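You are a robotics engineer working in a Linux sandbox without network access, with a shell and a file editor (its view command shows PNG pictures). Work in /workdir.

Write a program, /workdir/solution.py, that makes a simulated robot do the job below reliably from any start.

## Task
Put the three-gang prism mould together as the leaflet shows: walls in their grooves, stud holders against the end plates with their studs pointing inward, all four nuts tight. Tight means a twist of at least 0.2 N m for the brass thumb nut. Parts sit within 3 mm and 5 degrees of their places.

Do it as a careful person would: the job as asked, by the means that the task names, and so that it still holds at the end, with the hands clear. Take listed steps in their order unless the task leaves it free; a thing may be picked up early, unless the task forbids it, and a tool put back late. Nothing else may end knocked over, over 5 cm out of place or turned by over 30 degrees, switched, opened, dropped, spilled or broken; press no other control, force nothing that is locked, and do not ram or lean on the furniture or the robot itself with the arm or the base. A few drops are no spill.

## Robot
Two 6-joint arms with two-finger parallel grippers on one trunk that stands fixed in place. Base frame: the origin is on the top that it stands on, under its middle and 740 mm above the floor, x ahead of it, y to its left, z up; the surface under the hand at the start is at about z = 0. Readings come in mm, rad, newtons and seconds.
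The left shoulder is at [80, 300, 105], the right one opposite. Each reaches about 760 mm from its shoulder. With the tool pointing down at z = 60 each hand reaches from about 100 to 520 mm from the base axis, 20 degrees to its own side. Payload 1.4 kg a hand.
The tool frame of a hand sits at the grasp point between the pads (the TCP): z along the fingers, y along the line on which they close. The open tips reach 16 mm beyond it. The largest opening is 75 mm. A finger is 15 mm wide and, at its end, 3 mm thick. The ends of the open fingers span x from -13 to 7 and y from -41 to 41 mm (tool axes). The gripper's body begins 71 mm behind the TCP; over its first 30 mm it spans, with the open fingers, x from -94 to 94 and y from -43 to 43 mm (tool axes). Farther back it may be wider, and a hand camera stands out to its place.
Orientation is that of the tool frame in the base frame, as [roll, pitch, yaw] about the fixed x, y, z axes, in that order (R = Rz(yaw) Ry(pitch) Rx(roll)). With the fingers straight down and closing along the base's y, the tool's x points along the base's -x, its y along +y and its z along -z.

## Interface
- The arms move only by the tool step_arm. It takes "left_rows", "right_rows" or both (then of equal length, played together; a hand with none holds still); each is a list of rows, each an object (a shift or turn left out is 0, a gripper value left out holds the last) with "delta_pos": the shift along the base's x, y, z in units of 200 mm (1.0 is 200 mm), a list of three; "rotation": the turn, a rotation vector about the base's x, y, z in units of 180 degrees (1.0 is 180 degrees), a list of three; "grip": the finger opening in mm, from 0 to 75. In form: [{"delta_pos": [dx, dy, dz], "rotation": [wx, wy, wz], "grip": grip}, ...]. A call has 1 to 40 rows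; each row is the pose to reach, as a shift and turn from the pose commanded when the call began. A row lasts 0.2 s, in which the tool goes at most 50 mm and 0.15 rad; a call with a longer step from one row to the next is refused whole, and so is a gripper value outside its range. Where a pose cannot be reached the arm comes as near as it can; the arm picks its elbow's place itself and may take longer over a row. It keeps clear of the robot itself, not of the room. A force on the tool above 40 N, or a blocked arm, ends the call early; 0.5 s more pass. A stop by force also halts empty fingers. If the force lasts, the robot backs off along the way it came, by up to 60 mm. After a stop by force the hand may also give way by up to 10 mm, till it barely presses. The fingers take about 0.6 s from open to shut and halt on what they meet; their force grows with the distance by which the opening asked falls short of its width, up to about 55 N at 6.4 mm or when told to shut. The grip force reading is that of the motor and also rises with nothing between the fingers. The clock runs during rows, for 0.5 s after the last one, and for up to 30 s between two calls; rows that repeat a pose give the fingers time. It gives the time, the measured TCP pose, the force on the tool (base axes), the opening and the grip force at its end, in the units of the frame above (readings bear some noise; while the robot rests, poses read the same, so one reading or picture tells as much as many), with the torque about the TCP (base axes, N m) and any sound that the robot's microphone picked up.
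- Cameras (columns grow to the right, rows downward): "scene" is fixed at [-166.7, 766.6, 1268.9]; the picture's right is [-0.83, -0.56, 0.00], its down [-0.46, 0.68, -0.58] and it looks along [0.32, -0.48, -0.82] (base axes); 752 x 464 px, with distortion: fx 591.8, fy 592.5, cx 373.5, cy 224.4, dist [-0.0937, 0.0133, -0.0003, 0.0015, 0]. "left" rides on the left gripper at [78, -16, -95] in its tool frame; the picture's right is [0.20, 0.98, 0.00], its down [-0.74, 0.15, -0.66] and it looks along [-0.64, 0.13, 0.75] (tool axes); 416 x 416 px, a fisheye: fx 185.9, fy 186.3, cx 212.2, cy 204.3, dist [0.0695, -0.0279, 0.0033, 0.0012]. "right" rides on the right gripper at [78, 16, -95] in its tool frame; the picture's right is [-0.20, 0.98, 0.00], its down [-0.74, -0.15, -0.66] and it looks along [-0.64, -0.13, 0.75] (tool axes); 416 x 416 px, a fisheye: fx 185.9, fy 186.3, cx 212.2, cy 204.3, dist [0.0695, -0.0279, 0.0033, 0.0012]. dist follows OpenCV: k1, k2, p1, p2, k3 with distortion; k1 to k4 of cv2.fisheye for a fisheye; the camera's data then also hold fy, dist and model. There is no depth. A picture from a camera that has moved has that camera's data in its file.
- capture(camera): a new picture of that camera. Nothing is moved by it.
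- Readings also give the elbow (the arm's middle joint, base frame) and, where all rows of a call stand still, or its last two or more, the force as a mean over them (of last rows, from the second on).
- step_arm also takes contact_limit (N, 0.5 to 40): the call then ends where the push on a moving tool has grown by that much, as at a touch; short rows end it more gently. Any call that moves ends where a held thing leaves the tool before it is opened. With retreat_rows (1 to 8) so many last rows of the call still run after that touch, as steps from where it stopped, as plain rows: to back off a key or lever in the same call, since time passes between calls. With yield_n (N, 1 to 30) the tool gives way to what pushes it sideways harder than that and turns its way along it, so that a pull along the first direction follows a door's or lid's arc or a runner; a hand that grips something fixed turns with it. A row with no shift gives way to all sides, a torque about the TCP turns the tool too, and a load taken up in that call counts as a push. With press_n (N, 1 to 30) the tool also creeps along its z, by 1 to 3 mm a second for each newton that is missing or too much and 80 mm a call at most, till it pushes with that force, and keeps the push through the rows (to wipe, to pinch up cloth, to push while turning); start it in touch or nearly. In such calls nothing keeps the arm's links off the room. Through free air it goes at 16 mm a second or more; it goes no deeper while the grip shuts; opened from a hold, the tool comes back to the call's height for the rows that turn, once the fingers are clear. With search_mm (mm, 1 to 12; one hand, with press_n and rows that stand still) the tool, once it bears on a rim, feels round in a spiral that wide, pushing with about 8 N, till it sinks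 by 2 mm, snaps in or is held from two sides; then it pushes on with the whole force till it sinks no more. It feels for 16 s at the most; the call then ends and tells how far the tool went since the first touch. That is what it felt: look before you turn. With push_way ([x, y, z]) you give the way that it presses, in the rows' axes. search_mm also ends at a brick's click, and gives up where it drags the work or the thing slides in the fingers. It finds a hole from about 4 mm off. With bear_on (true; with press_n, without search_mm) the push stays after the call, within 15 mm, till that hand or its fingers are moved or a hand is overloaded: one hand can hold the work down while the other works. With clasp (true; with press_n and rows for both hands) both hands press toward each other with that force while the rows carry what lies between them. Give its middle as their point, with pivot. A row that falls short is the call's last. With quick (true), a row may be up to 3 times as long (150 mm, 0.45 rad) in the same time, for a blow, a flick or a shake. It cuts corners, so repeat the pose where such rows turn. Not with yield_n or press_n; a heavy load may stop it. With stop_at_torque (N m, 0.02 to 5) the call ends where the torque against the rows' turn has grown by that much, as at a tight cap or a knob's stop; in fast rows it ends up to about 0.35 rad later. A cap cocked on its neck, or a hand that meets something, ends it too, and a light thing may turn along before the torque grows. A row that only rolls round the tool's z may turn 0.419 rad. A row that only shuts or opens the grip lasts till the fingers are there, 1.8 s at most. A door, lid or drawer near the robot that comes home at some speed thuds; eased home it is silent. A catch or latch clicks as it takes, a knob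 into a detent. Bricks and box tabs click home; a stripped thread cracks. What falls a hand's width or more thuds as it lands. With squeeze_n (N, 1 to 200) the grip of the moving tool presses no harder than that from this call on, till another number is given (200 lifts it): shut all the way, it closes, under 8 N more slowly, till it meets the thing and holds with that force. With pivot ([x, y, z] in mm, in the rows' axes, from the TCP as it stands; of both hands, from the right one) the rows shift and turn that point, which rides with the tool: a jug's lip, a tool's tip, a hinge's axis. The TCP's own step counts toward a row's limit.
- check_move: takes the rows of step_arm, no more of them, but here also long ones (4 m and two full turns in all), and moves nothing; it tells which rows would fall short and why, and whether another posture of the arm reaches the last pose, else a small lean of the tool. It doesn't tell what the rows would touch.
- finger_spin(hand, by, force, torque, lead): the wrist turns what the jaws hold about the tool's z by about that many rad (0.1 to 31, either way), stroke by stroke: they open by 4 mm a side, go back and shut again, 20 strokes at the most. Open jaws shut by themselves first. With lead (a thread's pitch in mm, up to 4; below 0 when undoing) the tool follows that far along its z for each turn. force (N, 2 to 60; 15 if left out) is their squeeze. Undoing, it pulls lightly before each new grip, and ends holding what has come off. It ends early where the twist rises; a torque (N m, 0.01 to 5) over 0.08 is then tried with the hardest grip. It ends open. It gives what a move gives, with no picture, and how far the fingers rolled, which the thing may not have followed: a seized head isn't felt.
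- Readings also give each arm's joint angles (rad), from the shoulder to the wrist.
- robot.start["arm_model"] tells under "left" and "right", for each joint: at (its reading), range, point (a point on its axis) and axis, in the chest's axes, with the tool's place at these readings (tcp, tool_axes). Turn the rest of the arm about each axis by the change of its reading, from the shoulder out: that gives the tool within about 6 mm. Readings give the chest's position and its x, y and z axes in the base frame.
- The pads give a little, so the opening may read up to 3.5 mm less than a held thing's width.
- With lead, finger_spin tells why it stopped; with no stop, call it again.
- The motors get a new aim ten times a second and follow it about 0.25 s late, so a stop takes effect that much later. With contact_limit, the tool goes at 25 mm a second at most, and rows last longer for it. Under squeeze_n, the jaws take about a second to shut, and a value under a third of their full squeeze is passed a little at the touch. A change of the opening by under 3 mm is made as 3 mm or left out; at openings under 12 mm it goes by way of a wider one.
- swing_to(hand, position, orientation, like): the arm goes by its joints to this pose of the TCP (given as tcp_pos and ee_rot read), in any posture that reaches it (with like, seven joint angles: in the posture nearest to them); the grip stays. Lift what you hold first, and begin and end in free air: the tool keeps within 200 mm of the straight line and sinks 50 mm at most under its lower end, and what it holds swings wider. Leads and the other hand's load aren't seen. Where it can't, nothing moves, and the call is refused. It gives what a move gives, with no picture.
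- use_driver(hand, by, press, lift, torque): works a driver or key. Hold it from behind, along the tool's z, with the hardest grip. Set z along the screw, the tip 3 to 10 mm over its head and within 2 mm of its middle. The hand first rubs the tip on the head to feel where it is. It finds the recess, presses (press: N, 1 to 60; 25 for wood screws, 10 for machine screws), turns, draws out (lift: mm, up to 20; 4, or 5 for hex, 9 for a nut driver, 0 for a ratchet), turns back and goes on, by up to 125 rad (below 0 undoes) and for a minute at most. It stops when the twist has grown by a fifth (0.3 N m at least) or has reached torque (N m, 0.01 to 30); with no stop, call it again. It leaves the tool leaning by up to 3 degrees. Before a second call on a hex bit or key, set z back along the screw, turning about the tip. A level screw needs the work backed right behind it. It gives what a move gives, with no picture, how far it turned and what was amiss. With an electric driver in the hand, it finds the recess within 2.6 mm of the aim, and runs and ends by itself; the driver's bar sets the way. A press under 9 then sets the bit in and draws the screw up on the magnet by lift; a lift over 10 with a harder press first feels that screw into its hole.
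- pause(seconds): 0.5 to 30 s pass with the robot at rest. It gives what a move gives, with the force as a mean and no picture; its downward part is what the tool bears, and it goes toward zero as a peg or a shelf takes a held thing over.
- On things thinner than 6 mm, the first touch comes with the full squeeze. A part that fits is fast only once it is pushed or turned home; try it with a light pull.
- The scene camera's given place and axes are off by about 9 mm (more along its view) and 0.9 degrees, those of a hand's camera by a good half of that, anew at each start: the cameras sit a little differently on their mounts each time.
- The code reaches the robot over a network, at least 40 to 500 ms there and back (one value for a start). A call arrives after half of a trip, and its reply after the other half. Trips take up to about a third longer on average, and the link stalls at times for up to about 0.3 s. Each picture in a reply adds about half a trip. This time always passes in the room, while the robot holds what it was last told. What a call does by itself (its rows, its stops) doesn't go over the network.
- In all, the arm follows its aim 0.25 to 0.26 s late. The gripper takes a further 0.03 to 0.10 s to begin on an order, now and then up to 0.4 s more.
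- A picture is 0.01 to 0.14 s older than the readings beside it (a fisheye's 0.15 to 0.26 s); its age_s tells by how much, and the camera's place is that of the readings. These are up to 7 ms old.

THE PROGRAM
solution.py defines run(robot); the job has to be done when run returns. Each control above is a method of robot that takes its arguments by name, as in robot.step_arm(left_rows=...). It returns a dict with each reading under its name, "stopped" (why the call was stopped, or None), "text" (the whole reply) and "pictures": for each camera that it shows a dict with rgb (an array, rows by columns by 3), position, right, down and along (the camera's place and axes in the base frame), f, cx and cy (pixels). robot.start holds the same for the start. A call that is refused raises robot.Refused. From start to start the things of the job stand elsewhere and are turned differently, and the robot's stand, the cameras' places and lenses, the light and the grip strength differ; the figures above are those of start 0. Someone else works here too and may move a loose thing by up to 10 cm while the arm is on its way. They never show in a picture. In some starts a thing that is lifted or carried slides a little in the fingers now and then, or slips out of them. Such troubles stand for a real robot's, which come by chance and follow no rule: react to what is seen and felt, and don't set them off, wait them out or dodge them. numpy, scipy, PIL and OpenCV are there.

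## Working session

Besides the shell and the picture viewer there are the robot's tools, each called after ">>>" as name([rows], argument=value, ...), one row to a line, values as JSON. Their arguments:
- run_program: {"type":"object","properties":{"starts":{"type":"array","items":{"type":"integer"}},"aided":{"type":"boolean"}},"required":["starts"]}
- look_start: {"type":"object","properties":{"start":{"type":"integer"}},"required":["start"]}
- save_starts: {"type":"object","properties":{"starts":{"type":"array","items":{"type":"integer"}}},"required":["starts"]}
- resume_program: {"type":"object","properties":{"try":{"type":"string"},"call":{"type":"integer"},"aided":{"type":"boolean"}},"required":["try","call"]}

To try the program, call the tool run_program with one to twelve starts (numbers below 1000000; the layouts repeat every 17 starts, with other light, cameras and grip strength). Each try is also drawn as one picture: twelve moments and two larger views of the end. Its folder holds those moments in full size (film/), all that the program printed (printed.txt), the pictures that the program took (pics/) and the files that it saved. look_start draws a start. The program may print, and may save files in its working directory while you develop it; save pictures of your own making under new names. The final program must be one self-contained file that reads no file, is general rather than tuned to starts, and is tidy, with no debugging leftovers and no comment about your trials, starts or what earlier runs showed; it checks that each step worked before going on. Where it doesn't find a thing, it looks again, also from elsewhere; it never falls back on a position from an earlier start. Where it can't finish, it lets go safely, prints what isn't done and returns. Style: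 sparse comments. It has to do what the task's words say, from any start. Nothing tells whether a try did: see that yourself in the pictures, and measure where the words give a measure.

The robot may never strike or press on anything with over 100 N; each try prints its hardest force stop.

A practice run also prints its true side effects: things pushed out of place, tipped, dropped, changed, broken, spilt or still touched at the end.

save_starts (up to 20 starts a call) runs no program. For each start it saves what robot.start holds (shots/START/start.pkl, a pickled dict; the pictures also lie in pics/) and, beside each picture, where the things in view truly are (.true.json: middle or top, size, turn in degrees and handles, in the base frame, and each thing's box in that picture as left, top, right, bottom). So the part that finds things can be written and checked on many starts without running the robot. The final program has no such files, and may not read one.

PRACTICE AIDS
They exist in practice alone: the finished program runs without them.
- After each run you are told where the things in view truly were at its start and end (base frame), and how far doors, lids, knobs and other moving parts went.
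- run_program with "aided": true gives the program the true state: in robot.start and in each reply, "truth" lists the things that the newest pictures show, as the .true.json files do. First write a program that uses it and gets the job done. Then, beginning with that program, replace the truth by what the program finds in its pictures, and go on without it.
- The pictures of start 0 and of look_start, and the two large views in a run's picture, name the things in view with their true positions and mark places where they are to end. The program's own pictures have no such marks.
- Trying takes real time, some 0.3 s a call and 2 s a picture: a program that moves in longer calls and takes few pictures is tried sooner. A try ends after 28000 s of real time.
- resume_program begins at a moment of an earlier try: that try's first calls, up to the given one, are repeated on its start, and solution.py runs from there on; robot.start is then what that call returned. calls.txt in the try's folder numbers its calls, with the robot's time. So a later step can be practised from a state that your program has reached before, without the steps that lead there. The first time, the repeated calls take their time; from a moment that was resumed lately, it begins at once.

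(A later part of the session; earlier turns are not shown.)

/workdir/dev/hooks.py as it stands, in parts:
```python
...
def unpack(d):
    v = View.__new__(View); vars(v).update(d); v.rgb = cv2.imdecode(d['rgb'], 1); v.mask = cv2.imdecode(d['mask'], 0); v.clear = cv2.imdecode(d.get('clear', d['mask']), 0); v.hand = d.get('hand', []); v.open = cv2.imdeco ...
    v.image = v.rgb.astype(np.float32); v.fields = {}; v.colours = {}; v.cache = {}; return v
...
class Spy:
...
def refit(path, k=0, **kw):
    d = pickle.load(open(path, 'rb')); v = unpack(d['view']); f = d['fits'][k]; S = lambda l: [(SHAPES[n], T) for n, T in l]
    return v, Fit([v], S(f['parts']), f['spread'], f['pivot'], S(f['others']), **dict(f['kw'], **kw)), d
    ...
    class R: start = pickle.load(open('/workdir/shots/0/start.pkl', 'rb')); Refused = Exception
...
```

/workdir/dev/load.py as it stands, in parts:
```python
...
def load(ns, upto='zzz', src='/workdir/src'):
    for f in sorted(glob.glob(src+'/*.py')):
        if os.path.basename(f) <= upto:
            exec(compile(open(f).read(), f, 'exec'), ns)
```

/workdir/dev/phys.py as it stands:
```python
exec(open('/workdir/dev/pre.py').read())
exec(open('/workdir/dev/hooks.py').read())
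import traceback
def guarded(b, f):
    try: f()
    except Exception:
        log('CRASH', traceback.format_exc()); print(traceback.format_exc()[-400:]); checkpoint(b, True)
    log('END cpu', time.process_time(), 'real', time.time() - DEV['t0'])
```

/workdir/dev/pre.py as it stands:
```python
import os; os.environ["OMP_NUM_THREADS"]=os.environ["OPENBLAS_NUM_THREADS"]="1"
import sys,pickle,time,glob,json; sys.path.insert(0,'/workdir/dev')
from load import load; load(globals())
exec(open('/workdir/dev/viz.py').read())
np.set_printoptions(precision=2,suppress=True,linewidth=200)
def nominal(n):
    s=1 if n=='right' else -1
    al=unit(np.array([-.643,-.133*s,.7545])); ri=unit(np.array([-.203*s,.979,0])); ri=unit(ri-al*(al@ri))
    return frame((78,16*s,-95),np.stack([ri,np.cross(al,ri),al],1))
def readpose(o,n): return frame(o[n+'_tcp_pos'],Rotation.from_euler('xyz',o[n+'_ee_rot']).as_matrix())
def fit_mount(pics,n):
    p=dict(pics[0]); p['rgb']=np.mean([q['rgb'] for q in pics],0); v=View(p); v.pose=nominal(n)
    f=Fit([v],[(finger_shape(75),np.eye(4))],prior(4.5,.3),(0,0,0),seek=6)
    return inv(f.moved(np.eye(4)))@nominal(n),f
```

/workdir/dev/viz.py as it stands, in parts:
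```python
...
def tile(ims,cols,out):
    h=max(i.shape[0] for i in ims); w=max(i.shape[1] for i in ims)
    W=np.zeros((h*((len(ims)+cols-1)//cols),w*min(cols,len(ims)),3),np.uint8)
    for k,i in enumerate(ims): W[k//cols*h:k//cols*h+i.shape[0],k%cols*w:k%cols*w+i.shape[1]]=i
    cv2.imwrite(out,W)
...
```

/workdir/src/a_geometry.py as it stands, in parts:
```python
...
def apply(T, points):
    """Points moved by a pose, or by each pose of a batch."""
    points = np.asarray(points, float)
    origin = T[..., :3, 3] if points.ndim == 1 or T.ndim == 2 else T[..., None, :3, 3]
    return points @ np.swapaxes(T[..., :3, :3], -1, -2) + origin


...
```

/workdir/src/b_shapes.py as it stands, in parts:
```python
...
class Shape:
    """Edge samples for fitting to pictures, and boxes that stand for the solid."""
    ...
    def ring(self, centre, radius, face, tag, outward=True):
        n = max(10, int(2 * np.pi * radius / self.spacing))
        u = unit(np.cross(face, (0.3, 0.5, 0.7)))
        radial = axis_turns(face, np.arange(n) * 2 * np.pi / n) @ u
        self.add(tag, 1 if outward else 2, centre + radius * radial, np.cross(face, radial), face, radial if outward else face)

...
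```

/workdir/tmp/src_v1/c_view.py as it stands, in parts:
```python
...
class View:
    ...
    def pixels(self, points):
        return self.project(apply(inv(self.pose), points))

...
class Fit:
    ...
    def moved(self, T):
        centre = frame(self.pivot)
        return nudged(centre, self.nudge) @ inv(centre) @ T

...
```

View /workdir/tmp/a.png

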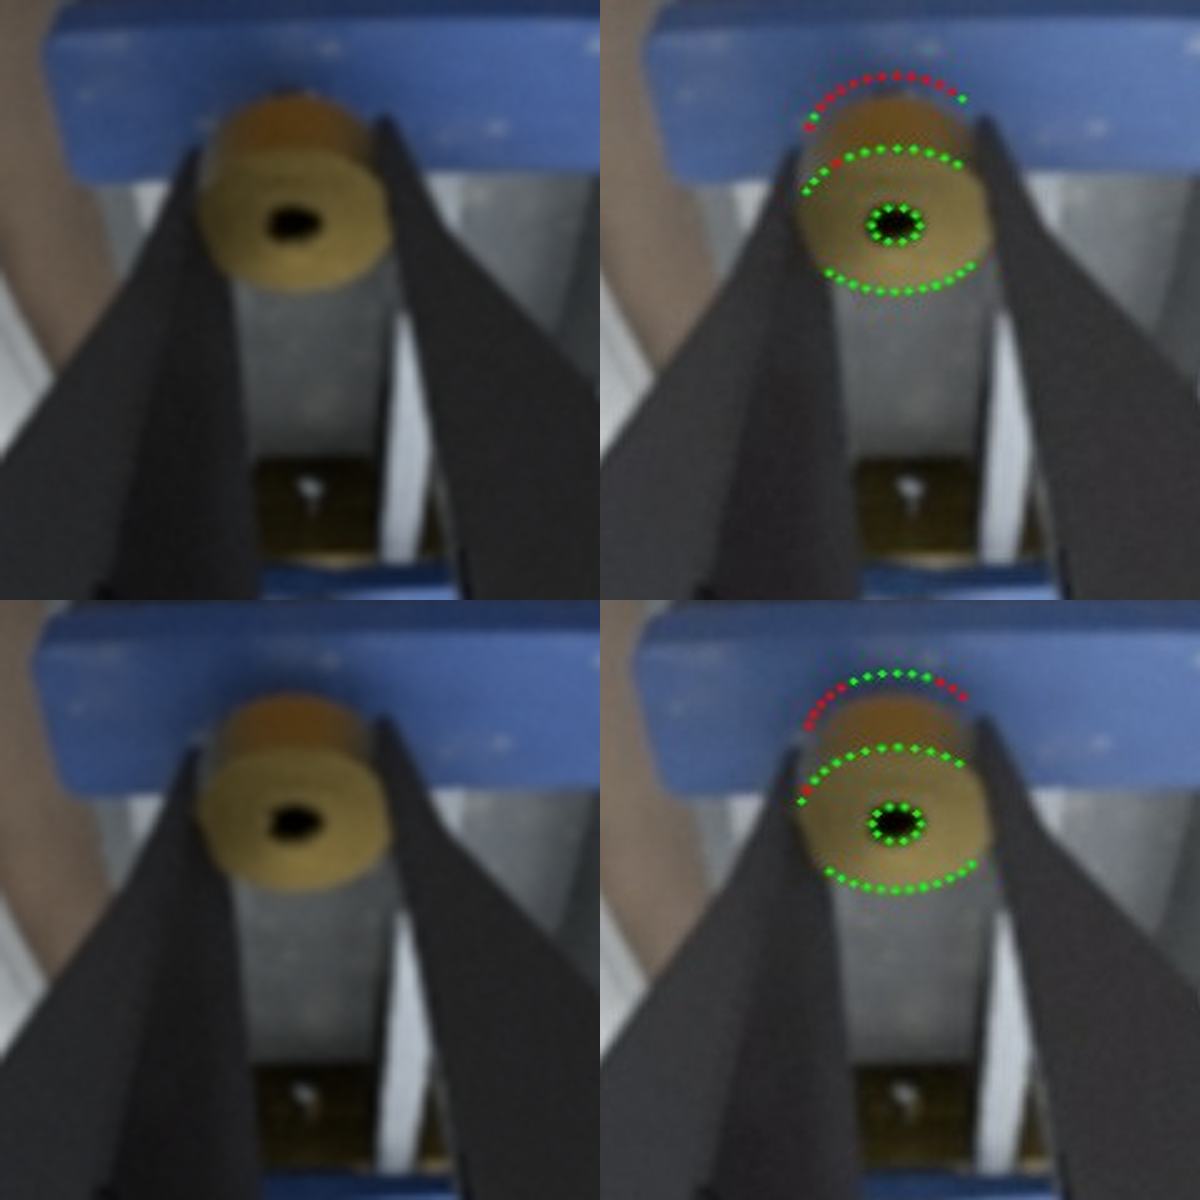

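```bash
cd /workdir; python3 - <<'E'
import json,glob
for f in sorted(glob.glob('shots/0/pics/*.true.json'))[:1]:
    d=json.load(open(f)); d=d if isinstance(d,list) else d.get('things',d)
    for t in d:
        if 'nut' in t['name']: print(t)
E
ls runs/031_start34/dbg | grep -E "sight_nut|_nut\." | head -40 | tr '\n' ' '; python3 - <<'E'
import cv2,numpy as np,pickle,glob
exec(open('/workdir/dev/phys.py').read())
fs=sorted(glob.glob('/workdir/runs/031_start34/dbg/*sight_nut.pkl'))[:3]+sorted(glob.glob('/workdir/runs/031_start34/dbg/*[0-9]_nut.pkl'))[:5]
out=[]
for f in fs:
    v,fit,d=refit(f)
    T=fit.moved(d['fits'][0]['parts'][0][1]); c=v.pixels(apply(T,(0,0,8))).round().astype(int)
    a=v.rgb[c[1]-30:c[1]+30,c[0]-30:c[0]+30]
    out.append(up(a,6,0.6))
tile(out,4,'/workdir/tmp/a.png')
E
```

```text
{'name': 'brass thumb nut', 'centre': [138.0, 49.0, 8.0], 'size': [26.0, 26.0, 16.0], 'yaw': 83.0, 'tilt': 0, 'foot_top_z': [0.0, 16.0]}
0641_sight_nut.jpg 0641_sight_nut.pkl 0643_sight_nut.jpg 0643_sight_nut.pkl 0646_sight_nut.jpg 0646_sight_nut.pkl 0649_held_nut.jpg 0649_held_nut.pkl 0652_held_nut.jpg 0652_held_nut.pkl 0654_held_nut.jpg 0654_held_nut.pkl 0656_held_nut.jpg 0656_held_nut.pkl 0658_held_nut.jpg 0658_held_nut.pkl 0661_held_nut.jpg 0661_held_nut.pkl 0669_nut.jpg 0669_nut.pkl 0672_nut.jpg 0672_nut.pkl 0687_nut.jpg 0687_nut.pkl 0702_nut.jpg 0702_nut.pkl 0718_nut.jpg 0718_nut.pkl 0730_sight_nut.jpg 0730_sight_nut.pkl 0732_sight_nut.jpg 0732_sight_nut.pkl 0735_sight_nut.jpg 0735_sight_nut.pkl 0738_held_nut.jpg 0738_held_nut.pkl 0741_held_nut.jpg 0741_held_nut.pkl 0743_held_nut.jpg 0743_held_nut.pkl 
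```

View /workdir/tmp/a.png

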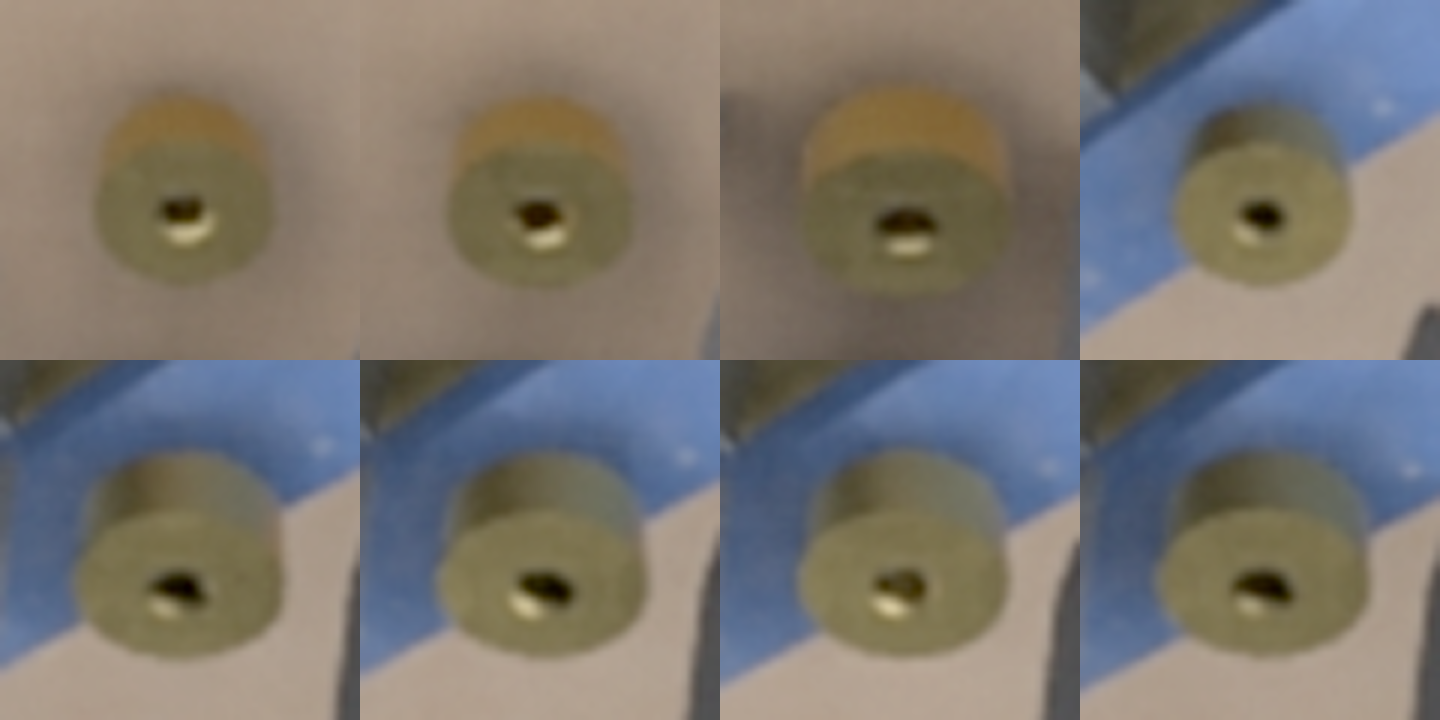

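```bash
cd /workdir; cat > tmp/n1.py <<'E'
exec(open('/workdir/dev/phys.py').read())
import glob
fs=sorted(glob.glob('/workdir/runs/031_start34/dbg/*sight_nut.pkl'))+sorted(glob.glob('/workdir/runs/031_start34/dbg/*[0-9]_nut.pkl'))[::2]+sorted(glob.glob('/workdir/runs/031_start34/dbg/*held_nut.pkl'))[::4]
D=[pickle.load(open(f,'rb')) for f in fs]; V=[unpack(d['view']) for d in D]
def mk(foot,hole,r=13):
    nut = Shape(2.0); nut.ring(16 * Z, r, Z, "top"); nut.ring(foot * Z, r, -Z, "foot"); nut.ring(16 * Z, hole, Z, "hole", outward=False); nut.rod((foot+1)*Z, 15 * Z, r, "upright")
    nut.box((-11.5, -5.5, foot), (11.5, 5.5, 16)); nut.box((-5.5, -11.5, foot), (5.5, 11.5, 16)); nut.box((-9, -9, foot), (9, 9, 16)); return nut
for foot,hole,r in [(0,3.2,13),(3,3.2,13),(4,3.2,13),(5,3.2,13),(6,3.2,13),(7,3.2,13),(5,2.8,13),(5,3.6,13),(5,4,13),(5,3.2,12.7),(5,3.2,12.4)]:
    s=mk(foot,hole,r); R=[]
    for d,v,f in zip(D,V,fs):
        a=d['fits'][0]; S=lambda l:[(SHAPES[n],T) for n,T in l]
        fit=Fit([v],[(s,a['parts'][0][1])],a['spread'],a['pivot'],S(a['others']))
        R.append((fit.support,fit.merit,*[ (fit.miss[fit.tags==t]*fit.hit[fit.tags==t]).sum()/(fit.hit[fit.tags==t].sum()+1e-6) for t in('top','foot','hole')],*[fit.hit[fit.tags==t].mean() for t in('top','foot','hole')],fit.nudge[2]))
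    print(foot,hole,r,np.nanmean(R,0))
E
python3 tmp/n1.py 2>&1 | tail -12
```

```text
0 3.2 13 [ 0.81  0.65 -0.05  0.11  0.1   0.96  0.14  0.81  0.49]
3 3.2 13 [ 0.85  0.67 -0.06 -0.52  0.01  0.96  0.37  0.78  0.28]
4 3.2 13 [ 0.93  0.74 -0.07 -0.39 -0.    0.96  0.81  0.76  0.16]
5 3.2 13 [ 0.95  0.77 -0.05 -0.14  0.07  0.96  0.91  0.8   0.42]
6 3.2 13 [ 0.96  0.77 -0.02  0.21  0.15  0.97  0.92  0.84  0.73]
7 3.2 13 [ 0.89  0.71 -0.02  0.31  0.15  0.96  0.57  0.85  0.79]
5 2.8 13 [ 0.95  0.77 -0.05 -0.15 -0.06  0.97  0.9   0.92  0.4 ]
5 3.6 13 [ 0.93  0.76 -0.05 -0.13  0.32  0.97  0.91  0.6   0.41]
5 4 13 [ 0.93  0.75 -0.05 -0.13  0.43  0.96  0.9   0.53  0.43]
5 3.2 12.7 [ 0.95  0.76 -0.2  -0.02  0.11  0.95  0.96  0.78  1.43]
5 3.2 12.4 [ 0.92  0.7  -0.33  0.13  0.14  0.9   0.94  0.77  2.33]
```

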